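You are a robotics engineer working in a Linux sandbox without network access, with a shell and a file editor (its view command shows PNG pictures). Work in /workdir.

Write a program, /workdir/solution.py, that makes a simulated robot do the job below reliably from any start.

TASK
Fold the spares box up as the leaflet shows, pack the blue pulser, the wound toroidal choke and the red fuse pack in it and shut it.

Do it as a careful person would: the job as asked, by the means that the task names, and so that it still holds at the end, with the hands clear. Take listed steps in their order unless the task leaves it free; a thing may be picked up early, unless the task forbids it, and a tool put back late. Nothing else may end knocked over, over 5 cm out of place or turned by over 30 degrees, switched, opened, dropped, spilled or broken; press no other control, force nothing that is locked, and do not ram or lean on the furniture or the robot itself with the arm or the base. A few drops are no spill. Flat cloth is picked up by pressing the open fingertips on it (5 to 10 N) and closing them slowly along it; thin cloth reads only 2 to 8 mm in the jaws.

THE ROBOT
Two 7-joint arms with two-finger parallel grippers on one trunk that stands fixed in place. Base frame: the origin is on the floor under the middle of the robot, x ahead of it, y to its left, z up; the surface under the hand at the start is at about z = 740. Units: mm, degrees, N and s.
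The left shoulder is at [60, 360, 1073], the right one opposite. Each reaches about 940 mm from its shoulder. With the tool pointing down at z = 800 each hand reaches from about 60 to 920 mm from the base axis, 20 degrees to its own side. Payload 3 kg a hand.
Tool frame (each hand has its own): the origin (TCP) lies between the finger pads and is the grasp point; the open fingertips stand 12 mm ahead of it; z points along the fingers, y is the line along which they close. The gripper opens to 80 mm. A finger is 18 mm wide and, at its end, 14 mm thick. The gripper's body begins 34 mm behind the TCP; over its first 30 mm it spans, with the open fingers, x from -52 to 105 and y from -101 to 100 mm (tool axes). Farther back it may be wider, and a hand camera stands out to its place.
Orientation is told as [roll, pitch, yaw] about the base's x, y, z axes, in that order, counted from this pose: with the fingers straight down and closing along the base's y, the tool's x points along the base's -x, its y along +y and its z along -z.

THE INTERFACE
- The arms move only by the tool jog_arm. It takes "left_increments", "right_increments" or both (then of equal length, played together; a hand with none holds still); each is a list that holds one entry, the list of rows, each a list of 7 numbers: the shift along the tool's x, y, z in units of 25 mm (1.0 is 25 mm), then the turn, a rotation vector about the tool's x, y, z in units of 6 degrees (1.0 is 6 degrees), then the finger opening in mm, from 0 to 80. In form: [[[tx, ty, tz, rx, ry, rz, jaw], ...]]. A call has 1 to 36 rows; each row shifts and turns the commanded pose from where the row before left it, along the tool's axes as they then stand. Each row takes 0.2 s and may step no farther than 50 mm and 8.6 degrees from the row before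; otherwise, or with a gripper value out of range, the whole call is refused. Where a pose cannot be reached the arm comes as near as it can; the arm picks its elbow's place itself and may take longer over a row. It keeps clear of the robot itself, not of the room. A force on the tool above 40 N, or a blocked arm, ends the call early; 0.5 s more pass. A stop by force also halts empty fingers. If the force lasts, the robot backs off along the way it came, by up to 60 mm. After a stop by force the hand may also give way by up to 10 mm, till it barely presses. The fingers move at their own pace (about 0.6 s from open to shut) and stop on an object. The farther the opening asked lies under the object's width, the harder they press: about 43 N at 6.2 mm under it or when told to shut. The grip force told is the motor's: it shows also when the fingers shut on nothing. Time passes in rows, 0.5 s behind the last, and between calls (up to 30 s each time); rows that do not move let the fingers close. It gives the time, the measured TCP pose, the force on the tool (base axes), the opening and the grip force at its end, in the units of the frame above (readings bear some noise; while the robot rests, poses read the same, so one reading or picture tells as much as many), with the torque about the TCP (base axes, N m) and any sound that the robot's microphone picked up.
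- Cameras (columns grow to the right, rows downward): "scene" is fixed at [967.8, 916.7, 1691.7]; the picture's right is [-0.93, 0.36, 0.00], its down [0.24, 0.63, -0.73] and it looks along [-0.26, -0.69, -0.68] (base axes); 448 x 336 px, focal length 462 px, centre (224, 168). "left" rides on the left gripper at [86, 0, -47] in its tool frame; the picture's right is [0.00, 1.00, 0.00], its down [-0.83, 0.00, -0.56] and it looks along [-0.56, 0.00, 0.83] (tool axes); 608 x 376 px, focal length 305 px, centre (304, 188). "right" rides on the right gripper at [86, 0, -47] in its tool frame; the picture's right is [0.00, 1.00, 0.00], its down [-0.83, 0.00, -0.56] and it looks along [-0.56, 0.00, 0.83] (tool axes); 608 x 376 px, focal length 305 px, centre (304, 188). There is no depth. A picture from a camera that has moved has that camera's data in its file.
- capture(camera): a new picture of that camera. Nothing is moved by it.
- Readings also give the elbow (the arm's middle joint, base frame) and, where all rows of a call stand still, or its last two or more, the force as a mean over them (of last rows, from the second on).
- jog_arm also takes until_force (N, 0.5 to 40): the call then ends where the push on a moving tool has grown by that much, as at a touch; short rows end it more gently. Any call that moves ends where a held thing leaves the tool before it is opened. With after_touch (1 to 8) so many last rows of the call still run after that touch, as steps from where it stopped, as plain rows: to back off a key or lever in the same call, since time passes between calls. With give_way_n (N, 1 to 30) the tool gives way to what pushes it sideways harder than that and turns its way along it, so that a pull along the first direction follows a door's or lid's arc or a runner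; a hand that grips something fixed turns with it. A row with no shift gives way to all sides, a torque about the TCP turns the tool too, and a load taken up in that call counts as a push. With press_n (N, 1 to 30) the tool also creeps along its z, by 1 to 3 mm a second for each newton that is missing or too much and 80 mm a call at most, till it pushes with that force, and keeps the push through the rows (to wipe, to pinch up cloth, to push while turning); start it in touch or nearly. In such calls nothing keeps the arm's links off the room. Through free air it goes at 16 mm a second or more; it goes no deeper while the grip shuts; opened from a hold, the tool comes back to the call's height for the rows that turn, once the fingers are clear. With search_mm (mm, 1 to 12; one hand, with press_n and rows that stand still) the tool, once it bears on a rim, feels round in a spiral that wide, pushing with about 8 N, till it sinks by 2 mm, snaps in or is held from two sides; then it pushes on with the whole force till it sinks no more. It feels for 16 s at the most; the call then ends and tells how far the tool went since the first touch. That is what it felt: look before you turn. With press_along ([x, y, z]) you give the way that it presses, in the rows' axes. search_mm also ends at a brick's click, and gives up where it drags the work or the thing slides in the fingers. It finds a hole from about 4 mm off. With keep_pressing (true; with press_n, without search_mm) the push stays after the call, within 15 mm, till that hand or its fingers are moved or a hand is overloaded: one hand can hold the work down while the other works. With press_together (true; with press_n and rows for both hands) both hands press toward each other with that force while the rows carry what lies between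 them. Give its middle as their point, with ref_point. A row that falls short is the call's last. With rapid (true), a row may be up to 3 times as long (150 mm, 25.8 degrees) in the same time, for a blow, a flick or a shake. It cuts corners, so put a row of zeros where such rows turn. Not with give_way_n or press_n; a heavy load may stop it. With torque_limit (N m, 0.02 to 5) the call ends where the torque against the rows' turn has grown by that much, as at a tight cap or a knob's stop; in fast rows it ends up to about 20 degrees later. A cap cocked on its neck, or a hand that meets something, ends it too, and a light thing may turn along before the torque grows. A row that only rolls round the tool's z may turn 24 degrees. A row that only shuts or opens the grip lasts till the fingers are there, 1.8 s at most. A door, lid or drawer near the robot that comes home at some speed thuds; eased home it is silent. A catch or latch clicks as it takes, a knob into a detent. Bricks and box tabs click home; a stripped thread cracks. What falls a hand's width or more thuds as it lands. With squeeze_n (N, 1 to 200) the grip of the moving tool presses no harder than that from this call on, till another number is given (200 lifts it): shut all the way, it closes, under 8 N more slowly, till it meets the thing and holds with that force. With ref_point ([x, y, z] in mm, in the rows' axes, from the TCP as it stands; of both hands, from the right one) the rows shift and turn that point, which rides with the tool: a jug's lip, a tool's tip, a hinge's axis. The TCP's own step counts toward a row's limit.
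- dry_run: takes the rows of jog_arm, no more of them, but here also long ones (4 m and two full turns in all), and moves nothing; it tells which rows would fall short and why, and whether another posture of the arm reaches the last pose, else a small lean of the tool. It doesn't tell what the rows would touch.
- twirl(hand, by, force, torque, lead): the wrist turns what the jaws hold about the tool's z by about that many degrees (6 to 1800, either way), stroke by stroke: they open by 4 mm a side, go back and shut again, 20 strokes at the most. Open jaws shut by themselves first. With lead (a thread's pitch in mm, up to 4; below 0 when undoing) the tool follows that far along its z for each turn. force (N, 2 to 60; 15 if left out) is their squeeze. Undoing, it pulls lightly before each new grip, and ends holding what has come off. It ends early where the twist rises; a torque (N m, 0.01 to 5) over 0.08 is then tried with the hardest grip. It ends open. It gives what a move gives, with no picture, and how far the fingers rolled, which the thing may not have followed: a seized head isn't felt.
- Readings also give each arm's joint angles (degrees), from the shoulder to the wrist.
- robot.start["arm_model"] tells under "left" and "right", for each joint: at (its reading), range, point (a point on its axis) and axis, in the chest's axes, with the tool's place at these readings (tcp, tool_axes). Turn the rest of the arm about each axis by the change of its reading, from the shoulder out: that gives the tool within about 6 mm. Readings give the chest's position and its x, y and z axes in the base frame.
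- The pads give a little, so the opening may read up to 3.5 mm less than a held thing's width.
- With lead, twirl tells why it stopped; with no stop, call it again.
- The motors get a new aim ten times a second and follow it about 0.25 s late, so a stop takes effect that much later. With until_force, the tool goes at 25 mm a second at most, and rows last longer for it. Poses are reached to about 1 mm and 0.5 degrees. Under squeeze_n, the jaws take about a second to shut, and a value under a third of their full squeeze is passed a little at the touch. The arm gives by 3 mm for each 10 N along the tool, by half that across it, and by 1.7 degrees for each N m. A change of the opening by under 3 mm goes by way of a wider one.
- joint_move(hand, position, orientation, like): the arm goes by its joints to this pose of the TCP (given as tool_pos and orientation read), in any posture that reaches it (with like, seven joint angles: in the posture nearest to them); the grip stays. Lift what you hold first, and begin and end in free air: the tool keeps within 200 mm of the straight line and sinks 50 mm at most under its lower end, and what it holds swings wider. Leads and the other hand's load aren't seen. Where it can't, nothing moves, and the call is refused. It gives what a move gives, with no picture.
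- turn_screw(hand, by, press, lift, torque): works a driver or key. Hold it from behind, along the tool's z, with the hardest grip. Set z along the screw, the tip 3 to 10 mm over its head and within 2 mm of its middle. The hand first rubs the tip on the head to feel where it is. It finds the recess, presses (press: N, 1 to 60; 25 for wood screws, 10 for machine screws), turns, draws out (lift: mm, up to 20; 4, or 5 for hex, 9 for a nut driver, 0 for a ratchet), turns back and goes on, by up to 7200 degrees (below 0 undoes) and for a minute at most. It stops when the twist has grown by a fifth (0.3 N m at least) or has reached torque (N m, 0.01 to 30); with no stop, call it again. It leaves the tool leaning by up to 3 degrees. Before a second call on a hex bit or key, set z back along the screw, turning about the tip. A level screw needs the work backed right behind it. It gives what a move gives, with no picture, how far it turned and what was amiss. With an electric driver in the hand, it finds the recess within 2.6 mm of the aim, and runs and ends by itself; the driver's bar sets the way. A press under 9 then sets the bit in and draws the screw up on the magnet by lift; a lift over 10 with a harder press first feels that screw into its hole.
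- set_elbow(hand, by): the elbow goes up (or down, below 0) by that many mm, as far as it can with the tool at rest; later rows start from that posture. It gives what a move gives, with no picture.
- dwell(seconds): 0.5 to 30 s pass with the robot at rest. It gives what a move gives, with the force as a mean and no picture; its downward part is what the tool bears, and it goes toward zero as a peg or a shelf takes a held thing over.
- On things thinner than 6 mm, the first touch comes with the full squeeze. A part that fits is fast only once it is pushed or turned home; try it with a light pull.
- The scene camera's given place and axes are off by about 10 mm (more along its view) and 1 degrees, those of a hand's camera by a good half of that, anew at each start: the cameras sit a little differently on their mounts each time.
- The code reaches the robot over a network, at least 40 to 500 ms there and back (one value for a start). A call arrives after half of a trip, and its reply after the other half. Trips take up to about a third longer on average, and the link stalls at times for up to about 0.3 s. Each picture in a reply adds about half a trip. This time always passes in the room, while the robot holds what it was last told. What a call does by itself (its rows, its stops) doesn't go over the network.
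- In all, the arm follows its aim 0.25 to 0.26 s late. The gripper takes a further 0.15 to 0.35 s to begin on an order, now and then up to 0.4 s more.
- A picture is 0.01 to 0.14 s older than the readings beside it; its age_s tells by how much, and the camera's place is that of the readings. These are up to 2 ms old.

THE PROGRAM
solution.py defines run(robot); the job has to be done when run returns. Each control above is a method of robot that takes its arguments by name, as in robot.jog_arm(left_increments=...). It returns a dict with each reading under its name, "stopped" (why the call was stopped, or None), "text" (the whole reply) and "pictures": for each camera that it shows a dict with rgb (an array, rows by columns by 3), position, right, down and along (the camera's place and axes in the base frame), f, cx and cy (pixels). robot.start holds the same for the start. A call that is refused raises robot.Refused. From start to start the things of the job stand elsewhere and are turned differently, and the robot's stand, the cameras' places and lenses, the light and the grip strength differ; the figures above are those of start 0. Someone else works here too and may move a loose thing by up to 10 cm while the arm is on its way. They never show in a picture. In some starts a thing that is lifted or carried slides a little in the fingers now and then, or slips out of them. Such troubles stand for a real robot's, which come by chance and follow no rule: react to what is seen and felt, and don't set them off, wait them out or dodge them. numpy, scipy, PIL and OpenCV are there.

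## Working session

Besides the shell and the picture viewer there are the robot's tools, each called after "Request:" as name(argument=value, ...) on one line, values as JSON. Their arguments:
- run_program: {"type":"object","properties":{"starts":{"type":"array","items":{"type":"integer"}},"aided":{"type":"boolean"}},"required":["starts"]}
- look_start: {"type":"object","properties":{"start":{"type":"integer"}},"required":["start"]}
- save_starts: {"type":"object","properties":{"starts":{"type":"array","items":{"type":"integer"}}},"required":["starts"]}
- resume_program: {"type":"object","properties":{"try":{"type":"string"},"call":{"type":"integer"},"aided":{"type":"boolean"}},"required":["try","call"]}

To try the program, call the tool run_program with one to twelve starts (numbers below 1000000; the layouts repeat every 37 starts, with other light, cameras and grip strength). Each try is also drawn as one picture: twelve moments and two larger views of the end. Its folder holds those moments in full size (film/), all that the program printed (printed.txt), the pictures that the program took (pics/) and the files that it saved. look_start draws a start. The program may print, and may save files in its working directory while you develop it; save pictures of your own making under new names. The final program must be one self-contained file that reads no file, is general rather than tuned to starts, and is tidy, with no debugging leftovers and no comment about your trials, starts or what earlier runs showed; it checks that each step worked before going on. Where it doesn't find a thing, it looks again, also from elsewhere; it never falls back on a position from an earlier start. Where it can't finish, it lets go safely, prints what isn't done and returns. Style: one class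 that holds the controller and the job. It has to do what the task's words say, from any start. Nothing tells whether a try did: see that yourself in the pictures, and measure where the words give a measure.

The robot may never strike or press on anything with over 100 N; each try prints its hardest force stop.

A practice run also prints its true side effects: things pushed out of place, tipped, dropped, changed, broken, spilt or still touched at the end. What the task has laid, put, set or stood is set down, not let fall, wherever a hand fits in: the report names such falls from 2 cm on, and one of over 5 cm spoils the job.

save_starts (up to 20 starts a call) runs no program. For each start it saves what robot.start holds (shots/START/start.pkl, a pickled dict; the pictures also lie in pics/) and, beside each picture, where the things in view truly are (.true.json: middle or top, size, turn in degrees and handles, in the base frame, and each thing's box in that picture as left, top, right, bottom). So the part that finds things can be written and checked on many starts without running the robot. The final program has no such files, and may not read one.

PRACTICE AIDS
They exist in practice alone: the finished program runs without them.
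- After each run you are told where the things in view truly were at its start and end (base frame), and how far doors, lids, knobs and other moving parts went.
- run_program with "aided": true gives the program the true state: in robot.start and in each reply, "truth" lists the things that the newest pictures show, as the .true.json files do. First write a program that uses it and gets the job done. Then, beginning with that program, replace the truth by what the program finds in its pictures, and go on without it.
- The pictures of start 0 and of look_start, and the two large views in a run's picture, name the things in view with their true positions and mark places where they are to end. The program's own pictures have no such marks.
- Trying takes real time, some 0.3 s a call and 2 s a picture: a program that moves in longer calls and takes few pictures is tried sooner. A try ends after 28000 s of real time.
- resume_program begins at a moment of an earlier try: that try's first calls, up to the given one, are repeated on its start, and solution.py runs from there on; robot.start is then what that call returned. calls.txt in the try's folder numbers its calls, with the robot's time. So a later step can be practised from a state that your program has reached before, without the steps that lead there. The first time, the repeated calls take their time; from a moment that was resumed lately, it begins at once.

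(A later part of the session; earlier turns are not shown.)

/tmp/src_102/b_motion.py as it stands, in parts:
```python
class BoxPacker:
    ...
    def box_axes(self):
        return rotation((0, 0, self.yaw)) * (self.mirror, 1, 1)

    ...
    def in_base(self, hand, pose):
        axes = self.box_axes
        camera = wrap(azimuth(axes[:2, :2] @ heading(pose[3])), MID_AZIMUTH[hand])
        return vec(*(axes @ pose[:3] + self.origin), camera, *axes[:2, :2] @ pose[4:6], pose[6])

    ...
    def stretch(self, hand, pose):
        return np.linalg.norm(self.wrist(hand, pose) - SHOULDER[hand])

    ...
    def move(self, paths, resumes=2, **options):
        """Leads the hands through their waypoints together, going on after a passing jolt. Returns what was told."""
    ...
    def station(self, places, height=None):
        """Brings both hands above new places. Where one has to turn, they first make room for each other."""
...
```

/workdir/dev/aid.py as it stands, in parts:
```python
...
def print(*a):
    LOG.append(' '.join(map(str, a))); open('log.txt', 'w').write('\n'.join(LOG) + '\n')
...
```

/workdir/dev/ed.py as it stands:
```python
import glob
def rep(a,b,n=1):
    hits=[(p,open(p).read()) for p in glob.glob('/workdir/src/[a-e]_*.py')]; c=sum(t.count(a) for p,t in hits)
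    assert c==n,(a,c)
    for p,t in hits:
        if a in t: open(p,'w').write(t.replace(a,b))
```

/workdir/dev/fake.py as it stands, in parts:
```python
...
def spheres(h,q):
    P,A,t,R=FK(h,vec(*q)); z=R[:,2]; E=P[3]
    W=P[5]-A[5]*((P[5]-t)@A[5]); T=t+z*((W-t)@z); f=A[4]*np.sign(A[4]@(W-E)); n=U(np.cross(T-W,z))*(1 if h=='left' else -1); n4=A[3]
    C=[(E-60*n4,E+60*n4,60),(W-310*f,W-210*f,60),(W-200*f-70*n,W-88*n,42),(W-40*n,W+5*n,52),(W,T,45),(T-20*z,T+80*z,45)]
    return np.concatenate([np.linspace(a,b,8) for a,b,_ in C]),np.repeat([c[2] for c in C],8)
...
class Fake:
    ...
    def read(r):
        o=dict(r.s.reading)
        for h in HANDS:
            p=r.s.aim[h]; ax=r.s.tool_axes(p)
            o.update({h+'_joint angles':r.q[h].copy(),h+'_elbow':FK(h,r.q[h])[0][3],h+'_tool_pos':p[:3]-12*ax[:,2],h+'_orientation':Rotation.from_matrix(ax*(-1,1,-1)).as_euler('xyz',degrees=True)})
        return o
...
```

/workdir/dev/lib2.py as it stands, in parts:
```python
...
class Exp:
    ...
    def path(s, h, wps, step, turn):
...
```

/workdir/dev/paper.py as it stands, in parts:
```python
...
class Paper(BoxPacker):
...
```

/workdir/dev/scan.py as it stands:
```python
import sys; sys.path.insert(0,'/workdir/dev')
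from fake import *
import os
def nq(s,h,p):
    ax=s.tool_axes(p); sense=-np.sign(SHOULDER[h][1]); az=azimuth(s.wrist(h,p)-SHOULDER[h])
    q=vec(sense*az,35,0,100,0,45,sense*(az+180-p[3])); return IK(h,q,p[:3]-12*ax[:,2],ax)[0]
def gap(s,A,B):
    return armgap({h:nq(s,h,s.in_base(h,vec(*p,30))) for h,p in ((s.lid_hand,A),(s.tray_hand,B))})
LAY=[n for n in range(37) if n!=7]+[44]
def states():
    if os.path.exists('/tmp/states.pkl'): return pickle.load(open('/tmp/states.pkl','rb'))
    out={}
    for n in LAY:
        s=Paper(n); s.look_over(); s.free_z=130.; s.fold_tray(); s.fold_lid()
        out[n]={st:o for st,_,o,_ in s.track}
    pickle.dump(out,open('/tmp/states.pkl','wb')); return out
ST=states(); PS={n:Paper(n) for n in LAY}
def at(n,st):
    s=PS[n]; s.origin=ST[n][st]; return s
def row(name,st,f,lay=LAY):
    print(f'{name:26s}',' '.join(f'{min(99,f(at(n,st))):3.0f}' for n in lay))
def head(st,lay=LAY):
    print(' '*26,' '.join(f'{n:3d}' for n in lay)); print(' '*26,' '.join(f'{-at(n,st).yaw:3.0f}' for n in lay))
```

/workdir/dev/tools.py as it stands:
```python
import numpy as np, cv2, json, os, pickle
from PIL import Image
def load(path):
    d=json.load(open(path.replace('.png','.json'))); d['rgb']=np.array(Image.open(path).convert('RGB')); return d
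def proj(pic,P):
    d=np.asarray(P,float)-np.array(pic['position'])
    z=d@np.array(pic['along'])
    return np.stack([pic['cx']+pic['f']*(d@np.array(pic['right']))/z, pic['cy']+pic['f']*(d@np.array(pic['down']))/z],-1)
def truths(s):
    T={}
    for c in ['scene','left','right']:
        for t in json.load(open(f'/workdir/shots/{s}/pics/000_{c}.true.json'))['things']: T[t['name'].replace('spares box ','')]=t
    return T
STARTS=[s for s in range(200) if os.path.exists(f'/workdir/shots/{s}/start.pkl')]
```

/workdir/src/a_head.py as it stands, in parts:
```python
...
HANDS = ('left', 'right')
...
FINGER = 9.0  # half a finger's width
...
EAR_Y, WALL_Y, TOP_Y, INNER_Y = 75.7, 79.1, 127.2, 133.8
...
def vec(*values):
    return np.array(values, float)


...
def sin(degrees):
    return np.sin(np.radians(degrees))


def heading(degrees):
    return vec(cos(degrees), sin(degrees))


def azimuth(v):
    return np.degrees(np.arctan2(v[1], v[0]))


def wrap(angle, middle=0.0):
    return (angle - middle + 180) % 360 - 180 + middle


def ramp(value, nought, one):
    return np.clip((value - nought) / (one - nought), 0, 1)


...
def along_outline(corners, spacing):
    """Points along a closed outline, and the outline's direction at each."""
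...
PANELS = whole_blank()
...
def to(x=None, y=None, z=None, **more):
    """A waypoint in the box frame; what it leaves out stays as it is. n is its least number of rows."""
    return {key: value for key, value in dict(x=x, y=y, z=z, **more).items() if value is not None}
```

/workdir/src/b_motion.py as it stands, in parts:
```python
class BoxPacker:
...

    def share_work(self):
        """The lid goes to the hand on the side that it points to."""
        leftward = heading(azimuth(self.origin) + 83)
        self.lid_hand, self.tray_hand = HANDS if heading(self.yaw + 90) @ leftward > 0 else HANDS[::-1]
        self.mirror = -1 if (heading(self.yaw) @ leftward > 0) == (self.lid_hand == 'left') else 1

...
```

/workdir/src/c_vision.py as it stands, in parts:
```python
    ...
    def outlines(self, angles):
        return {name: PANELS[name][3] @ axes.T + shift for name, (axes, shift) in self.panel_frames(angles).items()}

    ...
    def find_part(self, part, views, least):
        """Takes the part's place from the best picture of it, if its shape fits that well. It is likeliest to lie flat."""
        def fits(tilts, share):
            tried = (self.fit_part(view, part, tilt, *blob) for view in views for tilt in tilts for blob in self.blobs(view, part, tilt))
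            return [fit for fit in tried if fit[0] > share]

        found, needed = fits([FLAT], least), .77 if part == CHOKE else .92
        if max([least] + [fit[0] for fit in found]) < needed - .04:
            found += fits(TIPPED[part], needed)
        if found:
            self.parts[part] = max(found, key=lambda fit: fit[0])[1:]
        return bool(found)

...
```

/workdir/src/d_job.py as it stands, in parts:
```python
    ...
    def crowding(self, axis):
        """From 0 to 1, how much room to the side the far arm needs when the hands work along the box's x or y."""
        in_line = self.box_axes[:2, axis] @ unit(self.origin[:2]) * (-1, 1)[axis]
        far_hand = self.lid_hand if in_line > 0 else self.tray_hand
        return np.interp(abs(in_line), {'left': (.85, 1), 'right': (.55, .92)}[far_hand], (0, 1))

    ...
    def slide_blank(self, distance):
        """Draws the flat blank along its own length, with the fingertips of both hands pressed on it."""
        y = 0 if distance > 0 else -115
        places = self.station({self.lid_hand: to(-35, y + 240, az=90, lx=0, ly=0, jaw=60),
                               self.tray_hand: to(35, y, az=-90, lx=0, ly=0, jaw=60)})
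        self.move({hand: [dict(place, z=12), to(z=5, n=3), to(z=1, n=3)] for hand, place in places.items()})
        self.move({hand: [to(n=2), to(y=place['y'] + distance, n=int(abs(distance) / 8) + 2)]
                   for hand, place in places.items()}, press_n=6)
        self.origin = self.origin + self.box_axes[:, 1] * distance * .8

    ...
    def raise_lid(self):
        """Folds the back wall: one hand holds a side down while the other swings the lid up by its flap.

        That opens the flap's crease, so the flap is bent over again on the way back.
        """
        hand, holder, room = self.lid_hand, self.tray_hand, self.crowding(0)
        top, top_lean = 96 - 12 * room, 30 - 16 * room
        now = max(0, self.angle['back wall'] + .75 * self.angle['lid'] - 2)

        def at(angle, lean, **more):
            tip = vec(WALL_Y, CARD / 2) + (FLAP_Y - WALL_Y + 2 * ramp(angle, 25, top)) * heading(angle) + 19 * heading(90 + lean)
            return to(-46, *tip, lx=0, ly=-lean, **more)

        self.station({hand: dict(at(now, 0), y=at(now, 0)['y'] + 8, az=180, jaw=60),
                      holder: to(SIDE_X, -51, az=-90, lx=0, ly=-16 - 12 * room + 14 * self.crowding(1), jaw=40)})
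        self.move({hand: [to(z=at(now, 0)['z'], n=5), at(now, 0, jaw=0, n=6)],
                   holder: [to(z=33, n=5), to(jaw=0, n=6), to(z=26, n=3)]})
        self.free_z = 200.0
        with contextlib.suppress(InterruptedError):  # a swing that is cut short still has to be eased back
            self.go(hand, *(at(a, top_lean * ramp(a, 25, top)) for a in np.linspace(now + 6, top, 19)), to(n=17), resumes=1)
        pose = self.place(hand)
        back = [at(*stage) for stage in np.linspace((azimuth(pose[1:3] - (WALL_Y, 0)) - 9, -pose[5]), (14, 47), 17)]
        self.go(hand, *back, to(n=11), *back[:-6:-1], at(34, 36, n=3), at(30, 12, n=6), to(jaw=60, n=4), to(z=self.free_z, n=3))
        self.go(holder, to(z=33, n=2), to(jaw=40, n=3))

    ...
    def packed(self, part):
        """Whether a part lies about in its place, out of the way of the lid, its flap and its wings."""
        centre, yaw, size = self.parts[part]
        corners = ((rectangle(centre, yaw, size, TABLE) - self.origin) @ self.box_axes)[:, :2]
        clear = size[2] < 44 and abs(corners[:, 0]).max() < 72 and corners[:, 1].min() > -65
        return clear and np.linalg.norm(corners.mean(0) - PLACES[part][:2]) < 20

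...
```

```bash
cd /workdir && dev/G 105 0 30 320; dev/G 103_start138 186 200 250; dev/G 103_start146 158 170 250
```

```text
#8 station t26 A[-36.5 240.3 129.7] F[1 0 0] w60 B[34.1 0.6 129.9] F[0 -1 1] w60 | box=[-1 0]-0t0
#9 slide_blank t29 A[-35.8 240.4 3.1] F[-1 -2 6] w60 B[35.2 1.6 3.1] F[1 -2 6] w60 | 
#10 slide_blank t31 A[-34.4 245.4 3.4] F[0 0 0] w60 B[35.2 7.2 3.3] F[0 0 -1] w60 | box=[-1 7]-0t0 // stopped in row 5 (right hand): t
#11 slide_blank t33 A[-36.3 261.5 3.2] F[0 0 1] w60 B[35.5 20.4 3.2] F[0 1 0] w60 | box=[-1 19]-0t0 // stopped in row 8 (right hand): t
#12 slide_blank t35 A[-33.3 261. 3.3] F[1 0 0] w60 B[35.5 23.4 3.2] F[-1 1 1] w60 | box=[0 22]-1t0 // stopped in row 6 (right hand): t
rvey({}); s.slide_blank(-60); s.rise(); s.survey({})
 ~~~~~~~~~~~~~^^^^
 File "solution.py", line 973, in slide_blank
 self.move({hand: [to(n=2), to(y=place['y'] + distance, n=int(abs(distance) / 8) + 2)]
 ~~~~~~~~~^^^^^^^^^^^^^^^^^^^^^^^^^^^^^^^^^^^^^^^^^^^^^^^^^^^^^^^^^^^^^^^^^^^^^^^^^^^^
 for hand, place in places.items()}, press_n=6)
 ^^^^^^^^^^^^^^^^^^^^^^^^^^^^^^^^^^^^^^^^^^^^^^
 File "solution.py", line 336, in move
 raise InterruptedError('a hand was stopped' if stop else 'a hand could not reach its place')
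InterruptedError: a hand was stopped

#187 fit q0.81 err[-0.3 -1.6 -0.5] 
#188 joint_move right [30. 12. 5. 132. 11. 44. -55.]
#189 station t490 A[-110. 234.8 128.6] F[0 1 0] w50 B[3. -74.3 130.2] F[1 0 0] w50 | box=[-2 0]1t0
#190 slide_tray t496 B[0.8 30.5 22.1] F[-1 -1 0] w49 | box=[-3 106]-0t0 WT=82 IW=97
#191 rise t498 A[-109.1 129.2 129.7] F[1 0 0] w50 B[-0.4 -77. 131.] F[1 -1 0] w49 | box=[-3 1]-0t0
#193 fit q0.76 err[0.6 0.1 0.1] 
#194 station t506 A[-46.1 282.1 129.3] F[1 1 1] w60 B[82.1 -50.3 130.7] F[0 0 1] w40 | box=[0 1]-0t0
#195 raise_lid t509 A[-45.7 274.2 21.7] F[1 -3 1] w3 B[80.4 -48.7 33.5] F[2 7 14] w3 | box=[-1 -1]-0t0 FL=89
#196 raise_lid t517 A[-49.2 51.7 212.7] F[-11 9 -2] w4 | box=[-3 -22]-9t3 RS=92 RB=88 LID=37 FL=26 // the right forearm leant on something, up to 18 N
#197 raise_lid t524 A[-45.7 229.6 128.] F[2 -6 -4] w3 | box=[-3 -3]-0t1 RS=90 RB=85 LID=10 FL=90 // the right forearm leant on something, up to 25 N
#198 raise_lid t528 A[-45.6 246.6 199.4] F[0 0 0] w60 | box=[-2 -3]-0t0 FL=66
#199 raise_lid t531 B[81.5 -50.7 32.7] F[0 -1 0] w40 | box=[0 -3]-0t0
#200 rise t532 B[81.5 -50.8 200.9] F[1 1 0] w40 | 
#158 fold_panel t419 B[131. 200.1 42.2] F[1 -1 0] w0 | RW=99
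#159 rise t421 A[-44.6 198.8 129.2] F[1 0 -1] w60 B[131.5 200.4 129.7] F[1 0 -1] w0 |
#161 fit q0.78 err[0.1 -0.5 -0.2] 
#162 joint_move right [17. -1. 13. 152. 16. 38. -50.]
#163 station t434 A[-47.3 282. 129.6] F[0 0 0] w60 B[80.4 -51. 129.9] F[1 1 0] w40 | box=[0 0]0t0
#164 raise_lid t437 A[-46.2 272.1 21.5] F[2 -6 0] w3 B[78.8 -49. 34.4] F[4 10 17] w2 | box=[-2 -4]0t0 FL=89
#165 raise_lid t442 A[-51.7 53.2 212.8] F[-13 5 -6] w4 | box=[-8 -32]-12t6 RS=92 RB=88 LID=47 FL=27 // left hand out of reach, approached as far as the arm can: row 19 (row 19: the arm is stretched; short by 4.0 mm and 0.0 degrees) // the right forea
left q[32. 66. 8. 28. -2. 116. -78.] e[326. 175. 1130.] right q[2. 37. 12. 112. -11. 32. -134.] e[313. -332. 1278.]
#166 raise_lid t450 A[-37.1 228.1 127.3] F[-2 -4 -2] w3 | box=[-2 -7]1t3 RB=85 LID=15 FL=89 // the right forearm leant on something, up to 21 N
#167 raise_lid t455 A[-37.4 244.5 201.4] F[-1 0 0] w60 | box=[-2 -7]1t2 BW=18 FL=67
#168 raise_lid t457 B[80.7 -51.3 25.1] F[0 0 -1] w41 | box=[-2 -7]1t0
#169 rise t459 B[77.7 -53.7 192.8] F[0 0 -1] w41 | LID=13
```

```bash
cd /workdir && python3 - <<'P'
exec(open('/workdir/dev/ed.py').read())
rep('''        """Draws the flat blank along its own length, with the fingertips of both hands pressed on it."""
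        y = 0 if distance > 0 else -115
        places = self.station({self.lid_hand: to(-35, y + 240, az=90, lx=0, ly=0, jaw=60),
                               self.tray_hand: to(35, y, az=-90, lx=0, ly=0, jaw=60)})
        self.move({hand: [dict(place, z=12), to(z=5, n=3), to(z=1, n=3)] for hand, place in places.items()})
        self.move({hand: [to(n=2), to(y=place['y'] + distance, n=int(abs(distance) / 8) + 2)]
                   for hand, place in places.items()}, press_n=6)
''','''        """Draws the flat blank along its length with the fingertips of both hands. A hand that pushes leans, lest it dig in."""
        y, lean = (-20, 15) if distance > 0 else (-115, 0)
        places = self.station({self.lid_hand: to(-35, y + 250, az=90, lx=0, ly=0, jaw=60),
                               self.tray_hand: to(35, y, az=-90, lx=0, ly=lean, jaw=60)})
        self.move({hand: [dict(place, z=14), to(z=7, n=3), to(z=.5 + FINGER * sin(place['ly']), n=3),
                          to(y=place['y'] + distance, n=int(abs(distance) / 8) + 2), to(z=14, n=3)]
                   for hand, place in places.items()})
''')
P
DO='s.look_over(),setattr(s,"free_z",130.),s.fold_tray()' dev/F $(echo {0..6} {8..36} 44 | tr ' ' ,) | grep -o '^[0-9]* \|slidb[^ ]*' | paste -sd' '
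dev/mk 's.slide_blank(50); s.rise(); s.survey({}); s.slide_blank(-60); s.rise(); s.survey({}); s.slide_blank(50); s.rise(); s.survey({})' Logged 103_start125 7
```

```text
0  1  2  slidb:G18 3  4  slidb:G42 5  slidb:G16 6  slidb:G15 8  9  10  slidb:G37 11  12  13  slidb:G27 14  slidb:G16 15  16  slidb:G14 17  18  19  slidb:G15 20  slidb:G27 21  slidb:G28 22  slidb:G16 23  slidb:G16 24  25  26  27  28  slidb:G25 29  30  31  slidb:G20 32  33  slidb:G25 34  35  36  44  slidb:G28
```

Request:
resume_program(try="103_start125", call=7, aided=true)

```text
start 125: the program ran to its end; ended at 56 s after 15 calls; force stops 0; side effects: none; picture: runs/106_start125/film.png
truly, at the start (base frame, mm): spares box middle [489.0, -16.0, 741.0], turned -71.0 degrees; blue pulser middle [856.0, -173.0, 750.0], turned 107.0 degrees; spares box inside top [491.0, -16.0, 743.0], turned -71.0 degrees; wound toroidal choke middle [654.0, -154.0, 750.0], turned -127.0 degrees; red fuse pack middle [476.0, -209.0, 750.0], turned 5.0 degrees; leaflet middle [644.0, -399.0, 873.0], turned 172.0 degrees; spares box left front ear middle [356.0, 49.0, 741.0], turned to -0.0 degrees (shut 90.0, open 0.0); spares box left side middle [455.0, 84.0, 741.0], turned to 0.0 degrees (shut 90.0, open 0.0); spares box front wall middle [392.0, -50.0, 741.0], turned to -0.0 degrees (shut 90.0, open 0.0); spares box wall top middle [366.0, -59.0, 741.0], turned to -0.0 degrees (shut 90.0, open 0.0); spares box inner wall middle [340.0, -68.0, 741.0], turned to -0.0 degrees (shut 90.0, open 0.0); spares box left back ear middle [552.0, 117.0, 741.0], turned to 0.0 degrees (shut 90.0, open 0.0); spares box right front ear middle [424.0, -150.0, 741.0], turned to -0.0 degrees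 (shut 90.0, open 0.0); spares box back wall middle [587.0, 17.0, 741.0], turned to -0.0 degrees (shut 90.0, open 0.0); spares box right side middle [524.0, -116.0, 741.0], turned to 0.0 degrees (shut 90.0, open 0.0); spares box right back ear middle [621.0, -83.0, 741.0], turned to 0.0 degrees (shut 90.0, open 0.0)
truly, at the end (base frame, mm): spares box middle [529.0, -3.0, 741.0], turned -72.0 degrees; blue pulser middle [856.0, -173.0, 750.0], turned 107.0 degrees; spares box inside top [530.0, -3.0, 743.0], turned -72.0 degrees; wound toroidal choke middle [654.0, -154.0, 750.0], turned -127.0 degrees; red fuse pack middle [476.0, -209.0, 750.0], turned 5.0 degrees; spares box lid middle [720.0, 60.0, 741.0], turned to -0.0 degrees (shut 90.0, open 0.0); spares box right side middle [562.0, -104.0, 742.0], turned to 0.1 degrees (shut 90.0, open 0.0); spares box lid flap middle [809.0, 89.0, 742.0], turned to 0.1 degrees (shut 90.0, open 0.0); spares box left lid wing middle [693.0, 151.0, 742.0], turned to 0.3 degrees (shut 90.0, open 0.0); spares box front wall middle [431.0, -35.0, 742.0], turned to 0.0 degrees (shut 90.0, open 0.0); spares box right front ear middle [462.0, -136.0, 742.0], turned to 0.0 degrees (shut 90.0, open 0.0); spares box back wall middle [627.0, 29.0, 741.0], turned to 0.0 degrees (shut 90.0, open 0.0); spares box right back ear middle [659.0, -71.0, 742.0], turned to 0.1 degrees (shut 90.0, open 0.0); spares box right lid wing middle [753.0, -30.0, 742.0], turned to 0.2 degrees (shut 90.0, open 0.0); spares box left side middle [496.0, 97.0, 742.0], turned to 0.1 degrees (shut 90.0, open 0.0); spares box left back ear middle [593.0, 129.0, 742.0], turned to 0.1 degrees (shut 90.0, open 0.0)
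truly, parts that move: spares box left front ear turns from 90 (shut) to 0 (open) degrees: -0 at the start, -0 to -0 on the way, 0 at the end; spares box left side turns from 90 (shut) to 0 (open) degrees: 0 at the start, 0 to 0.1 on the way, 0.1 at the end; spares box front wall turns from 90 (shut) to 0 (open) degrees: -0 at the start, -0 to -0 on the way, 0 at the end; spares box wall top turns from 90 (shut) to 0 (open) degrees: -0 at the start, -0.1 to -0 on the way, -0.1 at the end; spares box inner wall turns from 90 (shut) to 0 (open) degrees: -0 at the start, -0 to 0.1 on the way, 0.1 at the end; spares box left back ear turns from 90 (shut) to 0 (open) degrees: 0 at the start, 0 to 0.1 on the way, 0.1 at the end; spares box right front ear turns from 90 (shut) to 0 (open) degrees: -0 at the start, -0 to -0 on the way, 0 at the end; spares box back wall turns from 90 (shut) to 0 (open) degrees: -0 at the start, -0 to -0 on the way, 0 at the end
```

```bash
cd /workdir && dev/G 106 0 30 220 | grep slide; grep -l 'leant' runs/0[6-9]*/log.txt runs/10*/log.txt | paste -sd' '; for r in $(ls -d runs/0[6-9]*start{27,35,64,72} 2>/dev/null); do echo $r; grep raise_lid $r/log.txt | sed -n 2,3p | tr -s ' ' | cut -c1-170; done
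```

```text
#9 slide_blank t31 A[-35.7 281.2 14.3] F[-1 0 0] w60 B[35.3 29.4 14.2] F[0 0 0] w60 | box=[-1 43]-0t0
#14 slide_blank t42 A[-35.2 74.2 14.2] F[-1 0 1] w60 B[35.5 -175.2 12.5] F[0 0 0] w60 | box=[1 -44]-1t0
#19 slide_blank t53 A[-36.1 279.6 14.] F[1 -1 0] w60 B[33.8 29.5 12.6] F[0 0 0] w60 | box=[-2 44]-0t0
runs/072_start19/log.txt runs/078_start13/log.txt runs/081_start25/log.txt runs/089_start19/log.txt runs/092_start4/log.txt runs/095_start4/log.txt runs/095_start51/log.txt runs/095_start58/log.txt runs/095_start60/log.txt runs/095_start63/log.txt runs/095_start65/log.txt runs/095_start70/log.txt runs/097_start51/log.txt runs/098_start51/log.txt runs/103_start138/log.txt runs/103_start146/log.txt
runs/068_start27
runs/072_start27
#143 raise_lid t381 A[-41. 52.3 207.8] F[1 1 2] w3 | box=[-1 -2]0t3 RB=88 LID=36 FL=18 el=-6
#144 raise_lid t386 A[-40. 227.7 199.9] F[0 0 0] w70 | box=[ 0 -1]0t2 RB=86 LID=15 FL=50 el=-10
runs/081_start35
runs/082_start35
runs/089_start35
#140 raise_lid t401 A[-47.5 54.1 208.8] F[0 0 4] w2 | box=[-1 -3]0t0 RB=89 LID=9 FL=26
#141 raise_lid t406 A[-46.6 233.3 199.3] F[-1 0 0] w70 | RB=86 LID=0 FL=57
runs/091_start35
#143 raise_lid t419 A[-47.4 49.6 214.1] F[0 0 2] w2 | box=[-2 -5]1t0 RB=89 LID=9 FL=24
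#144 raise_lid t428 A[-46.7 250.3 199.1] F[1 0 0] w60 | RB=85 LID=0 FL=66
```

```bash
cd /workdir && python3 - <<'P'
exec(open('/workdir/dev/ed.py').read())
rep("to(-35, y + 250,","to(-50, y + 250,"); rep("to(35, y, az=-90, lx=0, ly=lean","to(45, y, az=-90, lx=0, ly=lean")
P
sed -i 's/s.fold_tray(); s.fold_lid()$/s.fold_tray(); s.fold_lid(); s.pack()/' dev/scan.py; rm /tmp/states.pkl; cat > /tmp/s1.py <<'P'
exec(open('/workdir/dev/scan.py').read())
lay=sorted(LAY,key=lambda n:PS[n].yaw); lay=lay[:9]+lay[9:28:3]+lay[28:]
head('BWfo',lay)
def lid(s,H=None,what='card',top=None,ly=None):
    room=s.crowding(0); top,tl=top or 96-12*room,30-16*room
    H=H or (81.5,-51,30,-90,0,-16-12*room+14*s.crowding(1) if ly is None else ly); g=[]
    hp=s.in_base(s.tray_hand,vec(*H,0))
    if what=='reach': return 708-s.stretch(s.tray_hand,hp)
    c,r=spheres(s.tray_hand,nq(s,s.tray_hand,hp))
    for a in (50,70,85,top):
        l=tl*ramp(a,25,top); ang=dict.fromkeys(PANELS,0.); ang.update({'back wall':a,'left wing':98,'right wing':98,'flap':90+l-a})
        O=s.outlines(ang); P=np.concatenate([along_outline(O[k],8)[0] for k in('lid','flap','left wing','right wing')])
        tip=vec(WALL_Y,1.5)+196*heading(a)+19*heading(90+l)
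        g.append((np.linalg.norm(P[:,None]-c,axis=2)-r).min() if what=='card' else gap(s,(-46,*tip,180,0,-l),H))
    return min(g)
for w in ('card','arm','reach'):
    row('now '+w,'BWfo',lambda s:lid(s,what=w),lay)
    row('-16 '+w,'BWfo',lambda s:lid(s,what=w,ly=-16),lay)
    row('-26 '+w,'BWfo',lambda s:lid(s,what=w,ly=-26),lay)
    row('front '+w,'BWfo',lambda s:lid(s,(55,-76,30,0,22,0),what=w),lay)
print([(n,ST[n]['BWfo'].round()) for n in (27,35)])
P
python3 /tmp/s1.py; dev/G 103_start138 285 290 250
```

```text
                            20  15  19  44   1   4  10  25  26  13  21  16  31   3  18   8   0   9  34  17  11  32  29  35  27
                           112 110 102 102  91  90  86  80  80  77  72  69  66  59  48  43  38  36  32  24  19  16  15 -68 -84
now card                    34  34  34  34  35  34  34  45  36  38  45  65  56  57  68  99  99  99  99  99  99  99  99 -16 -16
-16 card                    67  67  67  67  67  67  67  67  67  67  67  67  67  67  67  87  93  93  98  98  98  98  98  13  13
-26 card                    90  90  90  90  90  90  90  90  91  90  90  90  90  90  91  99  99  99  99  99  99  99  99  51  50
front card                  60  60  60  60  60  60  60  60  60  60  60  60  60  60  60  78  84  84  89  89  89  87  87  -8  -8
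now arm                     58  58  59  58  59  58  58  65  59  61  65  67  74  75  82  99  99  99  99  99  76  72  75  43  47
-16 arm                     86  86  86  86  86  86  86  79  86  86  86  67  86  86  82  89  86  91  89  88  61  55  56  26  28
-26 arm                     99  95  99  86  99  99  99  63  99  99  97  68  77  99  97  99  99  99  99  98  73  69  71  19  21
front arm                   48  40  99  37  99  89  90  16  62  55  43  17  27  44  35  53  60  60  64  63  49  45  44  56  61
now reach                   99  99  99  99  99  99  99  99  99  99  99  99  99  99  99  99  99  99  99  99  99  99  99  99  99
-16 reach                   99  99  99  99  99  99  99  99  99  99  99  99  99  99  99  99  99  99  99  99  99  99  99  99  99
-26 reach                   99  99  99  99  99  99  99  99  99  99  99  99  99  99  99  99  99  99  99  99  99  99  99  99  71
front reach                 99  99  99  99  99  99  99  99  99  99  99  99  99  99  99  99  99  99  99  99  99  99  99  99  99
[(27, array([563.,  52., 740.])), (35, array([ 629., -112.,  740.]))]
#285 fit q0.82 err[-1.1 -1.1 -0.6] 
#285 part pulser True [-0.4 1. 0.3] least0.86
#285 part // choke True [-0.5 0.3 -19.] least0.86
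#285 part pack True [1.1 1.2 -0.5] least0.86
#286 station t659 A[-27.2 272.2 149.2] F[0 0 0] w40 B[26. -109.8 197.7] F[0 0 0] w0 |
#287 joint_move left [38. -20. 1. 174. -57. 12. 85.]
#288 shut_lid t664 A[-28.3 271.3 100.8] F[0 0 0] w40 B[27.7 -106.6 83.9] F[1 0 2] w0 | // left hand out of reach, approached as far as the arm can: row 5 (row 5: joint 7 at its end (1 is at the shoulder); short by 13.0 mm and 0.0 degrees)
left q[40. -5. -5. 166. -95. 10. 119.] e[110. 329. 1393.] right q[22. 53. 10. 72. -1. 65. -141.] e[329. -233. 1202.]
shutting the lid: a hand could not reach its place
#289 let_go t666 A[-27.6 271.6 100.7] F[0 -1 0] w70 | 
#290 let_go t668 B[27.9 -107. 83.8] F[-1 0 0] w70 | 
```

```bash
cd /workdir && python3 - <<'P'
exec(open('/workdir/dev/ed.py').read())
rep("""        """ + '"""The lid goes to the hand on the side that it points to."""' + """
        leftward = heading(azimuth(self.origin) + 83)
""","""        """ + '"""The lid goes to the hand on the side that it points to. In doubt, the left hand takes the far end."""' + """
        leftward = heading(83 + azimuth(self.origin) if self.lid_is_far() else 77 - azimuth(self.origin))
""")
rep("""    def share_work(self):""","""    def lid_is_far(self):
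        return self.box_axes[:2, 1] @ self.origin[:2] > 0

    def share_work(self):""")
rep("""ly=-16 - 12 * room + 14 * self.crowding(1), jaw=40)})""","""ly=-hold_lean, jaw=40)})""")
rep("""        top, top_lean = 96 - 12 * room, 30 - 16 * room
""","""        top, top_lean = 96 - 12 * room, 30 - 16 * room
        hold_lean = 16 + 12 * room + self.crowding(1) * (-14 if self.lid_is_far() else 7)
""")
P
dev/F 27,35,27.1,27.2,35.1,35.2,29,11,32,17; python3 dev/paper.py "$(cat dev/ALL)" 27,35; python3 - <<'P'
import sys; sys.path.insert(0,'/workdir/dev')
from paper import *
print([(n,round(wrap(s.yaw+90-azimuth(s.origin))),s.lid_hand[0]) for n in list(range(7))+list(range(8,37))+[44] for s in [Paper(n)]])
P
```

```text
11 -19 [547 -71] 8 0 LSra:G12 RSfo:G20 LSfo:G19 LFE:G4 F:G21 LW:G12 RW:G30 BWfo:G5
17 -24 [472  -9] 10 0 RSfo:G7 F:G36 LW:G11 RW:G19 BWfo:Rjm26 packw:Ljm33
27 84 [583  50] 7 0 start:G15 slidb:G41 LSra:G22 RSfo:G8 LSfo:G18 RBE:G7 FWra:G14 FWlo:G24 F:G25 LW:G44 RW:G20 BWfo:G36 shut:G49
27.1 81 [581  52] 7 0 start:G22 slidb:G47 LSra:G27 RSfo:G5 LSfo:G9 LFE:G1 RBE:G7 FWra:G15 FWlo:G21 F:G26 LW:G35 RW:G22 BWfo:G39 shut:G54
27.2 80 [588  69] 3 0 start:G36 slidb:G58 LSra:G37 RSfo:G11 LSfo:G4 LFE:G6 LBE:G2 RBE:G6 FWra:G18 FWlo:G19 F:G26 LW:G31 RW:G27 BWfo:G44 shut:G64
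29 -15 [566 -67] 9 0 LSra:G14 RSfo:G22 LSfo:G23 LFE:G8 F:G9 LW:G18 RW:G34 slidb:G8 shut:G10
32 -16 [526 -69] 5 0 LSra:G6 RSfo:G13 LSfo:G8 LBE:G7 RBE:G6 F:G31 LW:G15 RW:G33 BWfo:G7
35 68 [ 629 -112] 8 0 FWlo:G28 F:G20 LW:G25 RW:G57 shut:Ljm28,G7
35.1 72 [ 639 -102] 8 0 LSra:G0 RSfo:G20 FWlo:G31 slidb:G4 F:G23 LW:G31 RW:G52 BWfo:G1 shut:Rjm26,Ljm34,G11
35.2 62 [ 631 -122] 8 0 FWlo:G27 F:G14 LW:G2 RW:G33 BWfo:Lmiss124,Lend4,G61,Ljump43 packb:G58,Ljm313 shut:G2
27 84 82 LSfo:c-1 RBE:a-34 FWli:a-5 FWlo:a-11 RW:c-1 BWfo:c-3 packr:L-11 packr:c-1 shut:a-3 | bR10/7+3 wR20/12+2 rR0/0+1
35 68 -70 LSfo:c-1 RW:c-1 BWfo:R-10 BWfo:c-3 packb:L-13 packr:L-8 packr:c-1 | bR10/7+2 wR10/6+2 rR0/4+2
[(0, 44, 'l'), (1, -4, 'l'), (2, 28, 'l'), (3, 23, 'l'), (4, 2, 'l'), (5, 24, 'l'), (6, 27, 'l'), (8, 44, 'l'), (9, 46, 'l'), (10, 1, 'l'), (11, 65, 'l'), (12, 25, 'l'), (13, 11, 'l'), (14, 21, 'l'), (15, -17, 'r'), (16, 28, 'l'), (17, 59, 'l'), (18, 24, 'l'), (19, -3, 'l'), (20, -18, 'r'), (21, 17, 'l'), (22, 24, 'l'), (23, 20, 'l'), (24, 14, 'l'), (25, 14, 'l'), (26, 7, 'l'), (27, 170, 'r'), (28, 14, 'l'), (29, 67, 'l'), (30, 9, 'l'), (31, 27, 'l'), (32, 74, 'l'), (33, 23, 'l'), (34, 53, 'l'), (35, 167, 'l'), (36, 34, 'l'), (44, -14, 'r')]
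```

```bash
cd /workdir && python3 - <<'P'
exec(open('/workdir/dev/ed.py').read())
rep("""        leftward = heading(83 + azimuth(self.origin) if self.lid_is_far() else 77 - azimuth(self.origin))
        self.lid_hand, self.tray_hand = HANDS if heading(self.yaw + 90) @ leftward > 0 else HANDS[::-1]
        self.mirror = -1 if (heading(self.yaw) @ leftward > 0) == (self.lid_hand == 'left') else 1
""","""        lidward = heading(self.yaw + 90)
        if self.lid_is_far():
            lid_is_left = lidward @ heading(azimuth(self.origin) + 83) > 0
        else:
            lid_is_left = self.origin[1] - 300 * lidward[1] < -60
        self.lid_hand, self.tray_hand = HANDS if lid_is_left else HANDS[::-1]
        self.mirror = 1 if lid_is_left == self.lid_is_far() else -1
""")
P
dev/F 27,35,15,32; dev/mk 's.pack(); s.step("shutting the lid", s.is_shut, s.shut_lid, dict(zip(BACK, (89, 92, 87))))' Logged 103_start146 238
```

```text
15 -110 [472   8] 4 0 F:G6 LW:G58 RW:G46 BWfo:Rin152 shut:G3
27 84 [583  50] 7 0 start:G15 slidb:G41 LSra:G22 RSfo:G8 LSfo:G18 RBE:G7 FWra:G14 FWlo:G24 F:G25 LW:G44 RW:G20 BWfo:G36 shut:G49
32 -16 [526 -69] 5 0 LSra:G6 RSfo:G13 LSfo:G8 LBE:G7 RBE:G6 F:G31 LW:G15 RW:G33 BWfo:G7
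35 68 [ 629 -112] 8 0 FWlo:G28 F:G20 LW:G25 RW:G57 shut:Ljm28,G7
```

Request:
resume_program(try="103_start146", call=238, aided=true)

```text
start 146: the program ran to its end; ended at 713 s after 74 calls; force stops 1, the hardest at 40 N; side effects: none; picture: runs/107_start146/film.png
truly, at the start (base frame, mm): spares box middle [564.0, -86.0, 741.0], turned 68.0 degrees; blue pulser middle [800.0, -240.0, 750.0], turned -124.0 degrees; spares box inside top [562.0, -85.0, 743.0], turned 68.0 degrees; wound toroidal choke middle [384.0, -225.0, 750.0], turned -16.0 degrees; red fuse pack middle [494.0, -259.0, 750.0], turned 123.0 degrees; spares box right side middle [604.0, 12.0, 741.0], turned to 0.0 degrees (shut 90.0, open 0.0); spares box right back ear middle [509.0, 51.0, 741.0], turned to 0.0 degrees (shut 90.0, open 0.0); leaflet middle [556.0, -417.0, 873.0], turned -176.0 degrees; spares box back wall middle [468.0, -47.0, 741.0], turned to -0.0 degrees (shut 90.0, open 0.0); spares box right front ear middle [701.0, -28.0, 741.0], turned to -0.0 degrees (shut 90.0, open 0.0); spares box right lid wing middle [411.0, 80.0, 741.0], turned to 0.0 degrees (shut 90.0, open 0.0); spares box front wall middle [659.0, -125.0, 741.0], turned to -0.0 degrees (shut 90.0, open 0.0); spares box lid middle [378.0, -9.0, 741.0], turned to 0.0 degrees (shut 90.0, open 0.0); spares box wall top middle [685.0, -136.0, 741.0], turned to -0.0 degrees (shut 90.0, open 0.0); spares box left side middle [523.0, -184.0, 741.0], turned to -0.0 degrees (shut 90.0, open 0.0); spares box left back ear middle [429.0, -144.0, 741.0], turned to 0.0 degrees (shut 90.0, open 0.0)
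truly, at the end (base frame, mm): spares box wall top middle [703.0, -144.0, 790.0], turned to 86.4 degrees (shut 90.0, open 0.0); spares box lid middle [628.0, -109.0, 789.0], turned to 93.0 degrees (shut 90.0, open 0.0); spares box lid flap middle [696.0, -141.0, 769.0], turned to 86.7 degrees (shut 90.0, open 0.0); spares box inner wall middle [700.0, -142.0, 766.0], turned to 92.7 degrees (shut 90.0, open 0.0); spares box front wall middle [706.0, -146.0, 766.0], turned to 89.4 degrees (shut 90.0, open 0.0); spares box back wall middle [561.0, -78.0, 766.0], turned to 87.4 degrees (shut 90.0, open 0.0); spares box left lid wing middle [599.0, -178.0, 771.0], turned to 98.5 degrees (shut 90.0, open 0.0); spares box left side middle [600.0, -186.0, 766.0], turned to 90.0 degrees (shut 90.0, open 0.0); spares box right lid wing middle [662.0, -43.0, 771.0], turned to 98.6 degrees (shut 90.0, open 0.0); spares box right side middle [669.0, -38.0, 766.0], turned to 89.3 degrees (shut 90.0, open 0.0); leaflet middle [556.0, -417.0, 873.0], turned -176.0 degrees; small toroid middle [972.0, -5.0, 757.0], turned 180.0 degrees; strike ring middle [1040.0, -170.0, 755.0], turned 180.0 degrees; ring rest middle [1040.0, -170.0, 745.0], turned 180.0 degrees
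truly, parts that move: spares box right side turns from 90 (shut) to 0 (open) degrees: 0 at the start, 0 to 150.9 on the way, 89.3 at the end; spares box right back ear turns from 90 (shut) to 0 (open) degrees: 0 at the start, -43.8 to 90.2 on the way, 89.4 at the end; spares box back wall turns from 90 (shut) to 0 (open) degrees: -0 at the start, -1.3 to 90.5 on the way, 87.4 at the end; spares box right front ear turns from 90 (shut) to 0 (open) degrees: -0 at the start, -43.8 to 91.5 on the way, 89.6 at the end; spares box right lid wing turns from 90 (shut) to 0 (open) degrees: 0 at the start, 0 to 172 on the way, 98.6 at the end; spares box front wall turns from 90 (shut) to 0 (open) degrees: -0 at the start, -0.2 to 90.6 on the way, 89.4 at the end; spares box lid turns from 90 (shut) to 0 (open) degrees: 0 at the start, -0.4 to 93 on the way, 93 at the end; spares box wall top turns from 90 (shut) to 0 (open) degrees: -0 at the start, -0 to 90.1 on the way, 86.4 at the end
```

```bash
cd /workdir && dev/S 107; dev/T 107 choke | tail -4; grep 'part\|pick' runs/107*/log.txt | tr -s ' ' | cut -c1-120 | head -20; dev/mk 's.run()' Logged
```

```text
== 107_start146
  #240 part // choke True [0.3 -4.3 4.2] [42. 20. 42.] least0.6
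  #252 part // choke True [-7.1 5. -45. ] least0.6
  #256 fit // q0.86 err[-0.7 -0.2 -0.2] FW81/89 slope248/268
  #256 part // pulser True [-8.4 3.2 -0.2] [21. 55. 46.] least0.86
  #287 fit // q0.84 err[-1.1 -0. 0.1] RW113/99
  #312 fit // q0.73 err[0.4 0.8 -0.2] RW114/98
  end LS89 RS91 LF90 RF90 LB89 RB89 FW89 WT86 IW93 BW87 LID93 LW99 RW99 FL87
250 transfer [ 588. -121.  762.   63.  106.] box 26 44
295 shut_lid [ 595. -125.  762.   63.  104.] box 26 36
301 shut_lid [ 587. -121.  762.   62.  104.] box 25 45
304 shut_lid [ 582. -118.  762.   61.  104.] box 25 50
#240 part // choke True [ 0.3 -4.3 4.2] [42. 20. 42.] least0.6
#242 pick t589 B[191.1 194.4 43.6] F[1 0 0] w62 | 
#243 pick t591 B[195.8 193. 12.4] F[ 0 -1 0] w62 | 
#244 pick t593 B[195.8 192.8 12.1] F[1 0 0] w42 | 
#252 part // choke True [ -7.1 5. -45. ] least0.6
#256 part // pulser True [-8.4 3.2 -0.2] [21. 55. 46.] least0.86
#256 part pack True [-0.5 0.9 -0.1] least0.86
#270 part pack True [-2.3 1.3 -0.1] least0.6
#272 pick t636 B[186.7 78.3 34.2] F[0 0 0] w50 | 
#273 pick t638 B[187.4 78. 2.1] F[1 1 0] w50 | 
#274 pick t640 B[187.5 77.9 2.2] F[ 1 -1 0] w29 | 
#283 part pack True [-0.4 -0.1 1.1] least0.6
#287 part pulser True [-1.2 1.5 0.2] least0.86
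#287 part pack True [-0.2 0.8 0.8] least0.86
```

```bash
cd /workdir && python3 - <<'P'
exec(open('/workdir/dev/ed.py').read())
rep("needed - .04","needed - .07"); rep("size[2] < 44","size[2] < 48")
P
dev/mk 's.run()' Logged
```

```text
(no output)
```

Request:
run_program(starts=[175,183,173,150,151,153,154,156,157,160,161,164], aided=true)

```text
start 175: the program ran to its end; ended at 505 s after 221 calls; force stops 2, the hardest at 44 N; side effects: none; picture: runs/108_start175/film.png
truly, at the start (base frame, mm): spares box middle [665.0, 42.0, 741.0], turned 84.0 degrees; blue pulser middle [840.0, -138.0, 750.0], turned -149.0 degrees; spares box inside top [663.0, 42.0, 743.0], turned 84.0 degrees; wound toroidal choke middle [603.0, -203.0, 750.0], turned 163.0 degrees; red fuse pack middle [482.0, -178.0, 750.0], turned 94.0 degrees; leaflet middle [721.0, -375.0, 873.0], turned 177.0 degrees; spares box right lid wing middle [472.0, 159.0, 741.0], turned to 0.0 degrees (shut 90.0, open 0.0); spares box lid middle [465.0, 64.0, 741.0], turned to -0.0 degrees (shut 90.0, open 0.0); spares box right back ear middle [574.0, 158.0, 741.0], turned to 0.0 degrees (shut 90.0, open 0.0); spares box back wall middle [562.0, 53.0, 741.0], turned to -0.0 degrees (shut 90.0, open 0.0); spares box lid flap middle [372.0, 74.0, 741.0], turned to 0.0 degrees (shut 90.0, open 0.0); spares box left lid wing middle [451.0, -30.0, 741.0], turned to 0.0 degrees (shut 90.0, open 0.0); spares box right side middle [676.0, 147.0, 741.0], turned to -0.0 degrees (shut 90.0, open 0.0); spares box left back ear middle [551.0, -52.0, 741.0], turned to 0.0 degrees (shut 90.0, open 0.0); spares box left side middle [653.0, -63.0, 741.0], turned to -0.0 degrees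 (shut 90.0, open 0.0); spares box right front ear middle [781.0, 135.0, 741.0], turned to -0.0 degrees (shut 90.0, open 0.0)
truly, at the end (base frame, mm): spares box middle [706.0, 45.0, 741.0], turned 86.0 degrees; blue pulser middle [840.0, -138.0, 750.0], turned -149.0 degrees; spares box inside top [705.0, 45.0, 743.0], turned 86.0 degrees; wound toroidal choke middle [603.0, -203.0, 750.0], turned 163.0 degrees; red fuse pack middle [482.0, -178.0, 750.0], turned 94.0 degrees; spares box wall top middle [782.0, 39.0, 790.0], turned to 77.1 degrees (shut 90.0, open 0.0); spares box inner wall middle [778.0, 40.0, 767.0], turned to 101.8 degrees (shut 90.0, open 0.0); spares box front wall middle [785.0, 39.0, 766.0], turned to 89.6 degrees (shut 90.0, open 0.0); spares box left lid wing middle [497.0, -14.0, 760.0], turned to 98.5 degrees (shut 90.0, open 0.0); spares box left side middle [700.0, -37.0, 766.0], turned to 88.8 degrees (shut 90.0, open 0.0); spares box right side middle [712.0, 126.0, 766.0], turned to 89.3 degrees (shut 90.0, open 0.0); spares box lid flap middle [421.0, 66.0, 757.0], turned to 54.6 degrees (shut 90.0, open 0.0); spares box lid middle [506.0, 60.0, 741.0], turned to -0.0 degrees (shut 90.0, open 0.0); spares box left back ear middle [624.0, -4.0, 766.0], turned to 83.9 degrees (shut 90.0, open 0.0); spares box right back ear middle [632.0, 106.0, 766.0], turned to 83.2 degrees (shut 90.0, open 0.0); small toroid middle [972.0, 45.0, 757.0], turned 180.0 degrees
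truly, parts that move: spares box right lid wing turns from 90 (shut) to 0 (open) degrees: 0 at the start, 0 to 172 on the way, 98.6 at the end; spares box lid turns from 90 (shut) to 0 (open) degrees: -0 at the start, -0.3 to 0.8 on the way, -0 at the end; spares box right back ear turns from 90 (shut) to 0 (open) degrees: 0 at the start, -60.2 to 90.1 on the way, 83.2 at the end; spares box back wall turns from 90 (shut) to 0 (open) degrees: -0 at the start, -1.3 to 0.8 on the way, -0 at the end; spares box lid flap turns from 90 (shut) to 0 (open) degrees: 0 at the start, 0 to 54.8 on the way, 54.6 at the end; spares box left lid wing turns from 90 (shut) to 0 (open) degrees: 0 at the start, 0 to 172 on the way, 98.5 at the end; spares box right side turns from 90 (shut) to 0 (open) degrees: -0 at the start, -0.2 to 155.4 on the way, 89.3 at the end; spares box left back ear turns from 90 (shut) to 0 (open) degrees: 0 at the start, -42.9 to 89.1 on the way, 83.9 at the end

start 183: the program ran to its end; ended at 634 s after 279 calls; force stops 0; side effects: none; picture: runs/108_start183/film.png
truly, at the start (base frame, mm): spares box middle [564.0, -86.0, 741.0], turned 68.0 degrees; blue pulser middle [800.0, -240.0, 750.0], turned -124.0 degrees; spares box inside top [562.0, -85.0, 743.0], turned 68.0 degrees; wound toroidal choke middle [384.0, -225.0, 750.0], turned -16.0 degrees; red fuse pack middle [494.0, -259.0, 750.0], turned 123.0 degrees; leaflet middle [556.0, -417.0, 873.0], turned -176.0 degrees; spares box right side middle [604.0, 12.0, 741.0], turned to 0.0 degrees (shut 90.0, open 0.0); spares box right front ear middle [701.0, -28.0, 741.0], turned to -0.0 degrees (shut 90.0, open 0.0); spares box right back ear middle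 [509.0, 51.0, 741.0], turned to 0.0 degrees (shut 90.0, open 0.0); spares box front wall middle [659.0, -125.0, 741.0], turned to -0.0 degrees (shut 90.0, open 0.0); spares box left side middle [523.0, -184.0, 741.0], turned to -0.0 degrees (shut 90.0, open 0.0); spares box wall top middle [685.0, -136.0, 741.0], turned to -0.0 degrees (shut 90.0, open 0.0); spares box left back ear middle [429.0, -144.0, 741.0], turned to 0.0 degrees (shut 90.0, open 0.0); spares box inner wall middle [709.0, -146.0, 741.0], turned to 0.0 degrees (shut 90.0, open 0.0); spares box back wall middle [468.0, -47.0, 741.0], turned to -0.0 degrees (shut 90.0, open 0.0); spares box left front ear middle [621.0, -224.0, 741.0], turned to -0.0 degrees (shut 90.0, open 0.0)
truly, at the end (base frame, mm): spares box wall top middle [718.0, -151.0, 790.0], turned to 83.4 degrees (shut 90.0, open 0.0); spares box lid middle [642.0, -116.0, 789.0], turned to 92.6 degrees (shut 90.0, open 0.0); spares box lid flap middle [710.0, -147.0, 770.0], turned to 87.0 degrees (shut 90.0, open 0.0); spares box inner wall middle [714.0, -149.0, 767.0], turned to 95.7 degrees (shut 90.0, open 0.0); spares box front wall middle [721.0, -152.0, 766.0], turned to 89.4 degrees (shut 90.0, open 0.0); spares box back wall middle [575.0, -86.0, 766.0], turned to 87.4 degrees (shut 90.0, open 0.0); spares box left lid wing middle [614.0, -185.0, 771.0], turned to 98.5 degrees (shut 90.0, open 0.0); spares box left side middle [615.0, -194.0, 766.0], turned to 90.1 degrees (shut 90.0, open 0.0); spares box right lid wing middle [675.0, -50.0, 771.0], turned to 98.8 degrees (shut 90.0, open 0.0); spares box right side middle [682.0, -45.0, 766.0], turned to 89.2 degrees (shut 90.0, open 0.0); leaflet middle [556.0, -417.0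, 873.0], turned -176.0 degrees; small toroid middle [972.0, -5.0, 757.0], turned 180.0 degrees; strike ring middle [1040.0, -170.0, 755.0], turned 180.0 degrees; ring rest middle [1040.0, -170.0, 745.0], turned 180.0 degrees
truly, parts that move: spares box right side turns from 90 (shut) to 0 (open) degrees: 0 at the start, 0 to 148.8 on the way, 89.2 at the end; spares box right front ear turns from 90 (shut) to 0 (open) degrees: -0 at the start, -35.6 to 95.5 on the way, 89.6 at the end; spares box right back ear turns from 90 (shut) to 0 (open) degrees: 0 at the start, -35.5 to 94 on the way, 89.4 at the end; spares box front wall turns from 90 (shut) to 0 (open) degrees: -0 at the start, -0.1 to 90.6 on the way, 89.4 at the end; spares box left side turns from 90 (shut) to 0 (open) degrees: -0 at the start, -0 to 155.5 on the way, 90.1 at the end; spares box wall top turns from 90 (shut) to 0 (open) degrees: -0 at the start, -0 to 87.4 on the way, 83.4 at the end; spares box left back ear turns from 90 (shut) to 0 (open) degrees: 0 at the start, -60.5 to 94.6 on the way, 89.4 at the end; spares box inner wall turns from 90 (shut) to 0 (open) degrees: 0 at the start, 0 to 134 on the way, 95.7 at the end

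start 173: the program ran to its end; ended at 789 s after 319 calls; force stops 2, the hardest at 43 N; side effects: none; picture: runs/108_start173/film.png
truly, at the start (base frame, mm): spares box middle [541.0, -37.0, 741.0], turned -80.0 degrees; blue pulser middle [769.0, -202.0, 750.0], turned -125.0 degrees; spares box inside top [542.0, -37.0, 743.0], turned -80.0 degrees; wound toroidal choke middle [679.0, -194.0, 750.0], turned -137.0 degrees; red fuse pack middle [263.0, -281.0, 750.0], turned -46.0 degrees; leaflet middle [531.0, -386.0, 873.0], turned 176.0 degrees; spares box left side middle [523.0, 67.0, 741.0], turned to 0.0 degrees (shut 90.0, open 0.0); spares box left front ear middle [420.0, 50.0, 741.0], turned to -0.0 degrees (shut 90.0, open 0.0); spares box front wall middle [439.0, -54.0, 741.0], turned to -0.0 degrees (shut 90.0, open 0.0); spares box left back ear middle [624.0, 84.0, 741.0], turned to 0.0 degrees (shut 90.0, open 0.0); spares box wall top middle [412.0, -59.0, 741.0], turned to -0.0 degrees (shut 90.0, open 0.0); spares box inner wall middle [385.0, -63.0, 741.0], turned to 0.0 degrees (shut 90.0, open 0.0); spares box back wall middle [642.0, -20.0, 741.0], turned to -0.0 degrees (shut 90.0, open 0.0); spares box right side middle [558.0, -141.0, 741.0], turned to 0.0 degrees (shut 90.0, open 0.0); spares box right front ear middle [455.0, -159.0, 741.0], turned to -0.0 degrees (shut 90.0, open 0.0); spares box left lid wing middle [726.0, 91.0, 741.0], turned to 0.0 degrees (shut 90.0, open 0.0)
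truly, at the end (base frame, mm): spares box middle [407.0, -73.0, 741.0], turned -79.0 degrees; blue pulser middle [388.0, -97.0, 753.0], turned -169.0 degrees; spares box inside top [409.0, -73.0, 743.0], turned -79.0 degrees; wound toroidal choke middle [451.0, -90.0, 753.0], turned 101.0 degrees; red fuse pack middle [411.0, -30.0, 753.0], turned -78.0 degrees; spares box lid flap middle [654.0, -26.0, 852.0], turned to 66.5 degrees (shut 90.0, open 0.0); spares box wall top middle [333.0, -87.0, 790.0], turned to 83.9 degrees (shut 90.0, open 0.0); spares box front wall middle [329.0, -88.0, 766.0], turned to 89.4 degrees (shut 90.0, open 0.0); spares box right front ear middle [343.0, -139.0, 765.0], turned to 89.6 degrees (shut 90.0, open 0.0); spares box inner wall middle [336.0, -87.0, 767.0], turned to 95.2 degrees (shut 90.0, open 0.0); spares box left front ear middle [323.0, -36.0, 766.0], turned to 89.6 degrees (shut 90.0, open 0.0); spares box left lid wing middle [571.0, 34.0, 816.0], turned to 99.4 degrees (shut 90.0, open 0.0); spares box lid middle [591.0, -38.0, 798.0], turned to 0.4 degrees (shut 90.0, open 0.0); spares box right side middle [423.0, -153.0, 766.0], turned to 90.3 degrees (shut 90.0, open 0.0); spares box right lid wing middle [599.0, -112.0, 816.0], turned to 98.9 degrees (shut 90.0, open 0.0); spares box left side middle [392.0, 7.0, 766.0], turned to 89.2 degrees (shut 90.0, open 0.0)
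truly, parts that move: spares box left side turns from 90 (shut) to 0 (open) degrees: 0 at the start, 0 to 152.6 on the way, 89.2 at the end; spares box left front ear turns from 90 (shut) to 0 (open) degrees: -0 at the start, -50.6 to 92.6 on the way, 89.6 at the end; spares box front wall turns from 90 (shut) to 0 (open) degrees: -0 at the start, -0.2 to 90.7 on the way, 89.4 at the end; spares box left back ear turns from 90 (shut) to 0 (open) degrees: 0 at the start, -50.5 to 96.1 on the way, 85.9 at the end; spares box wall top turns from 90 (shut) to 0 (open) degrees: -0 at the start, -0 to 90.6 on the way, 83.9 at the end; spares box inner wall turns from 90 (shut) to 0 (open) degrees: 0 at the start, 0 to 136.5 on the way, 95.2 at the end; spares box back wall turns from 90 (shut) to 0 (open) degrees: -0 at the start, -0.6 to 27.5 on the way, 27.5 at the end; spares box right side turns from 90 (shut) to 0 (open) degrees: 0 at the start, 0 to 155.3 on the way, 90.3 at the end

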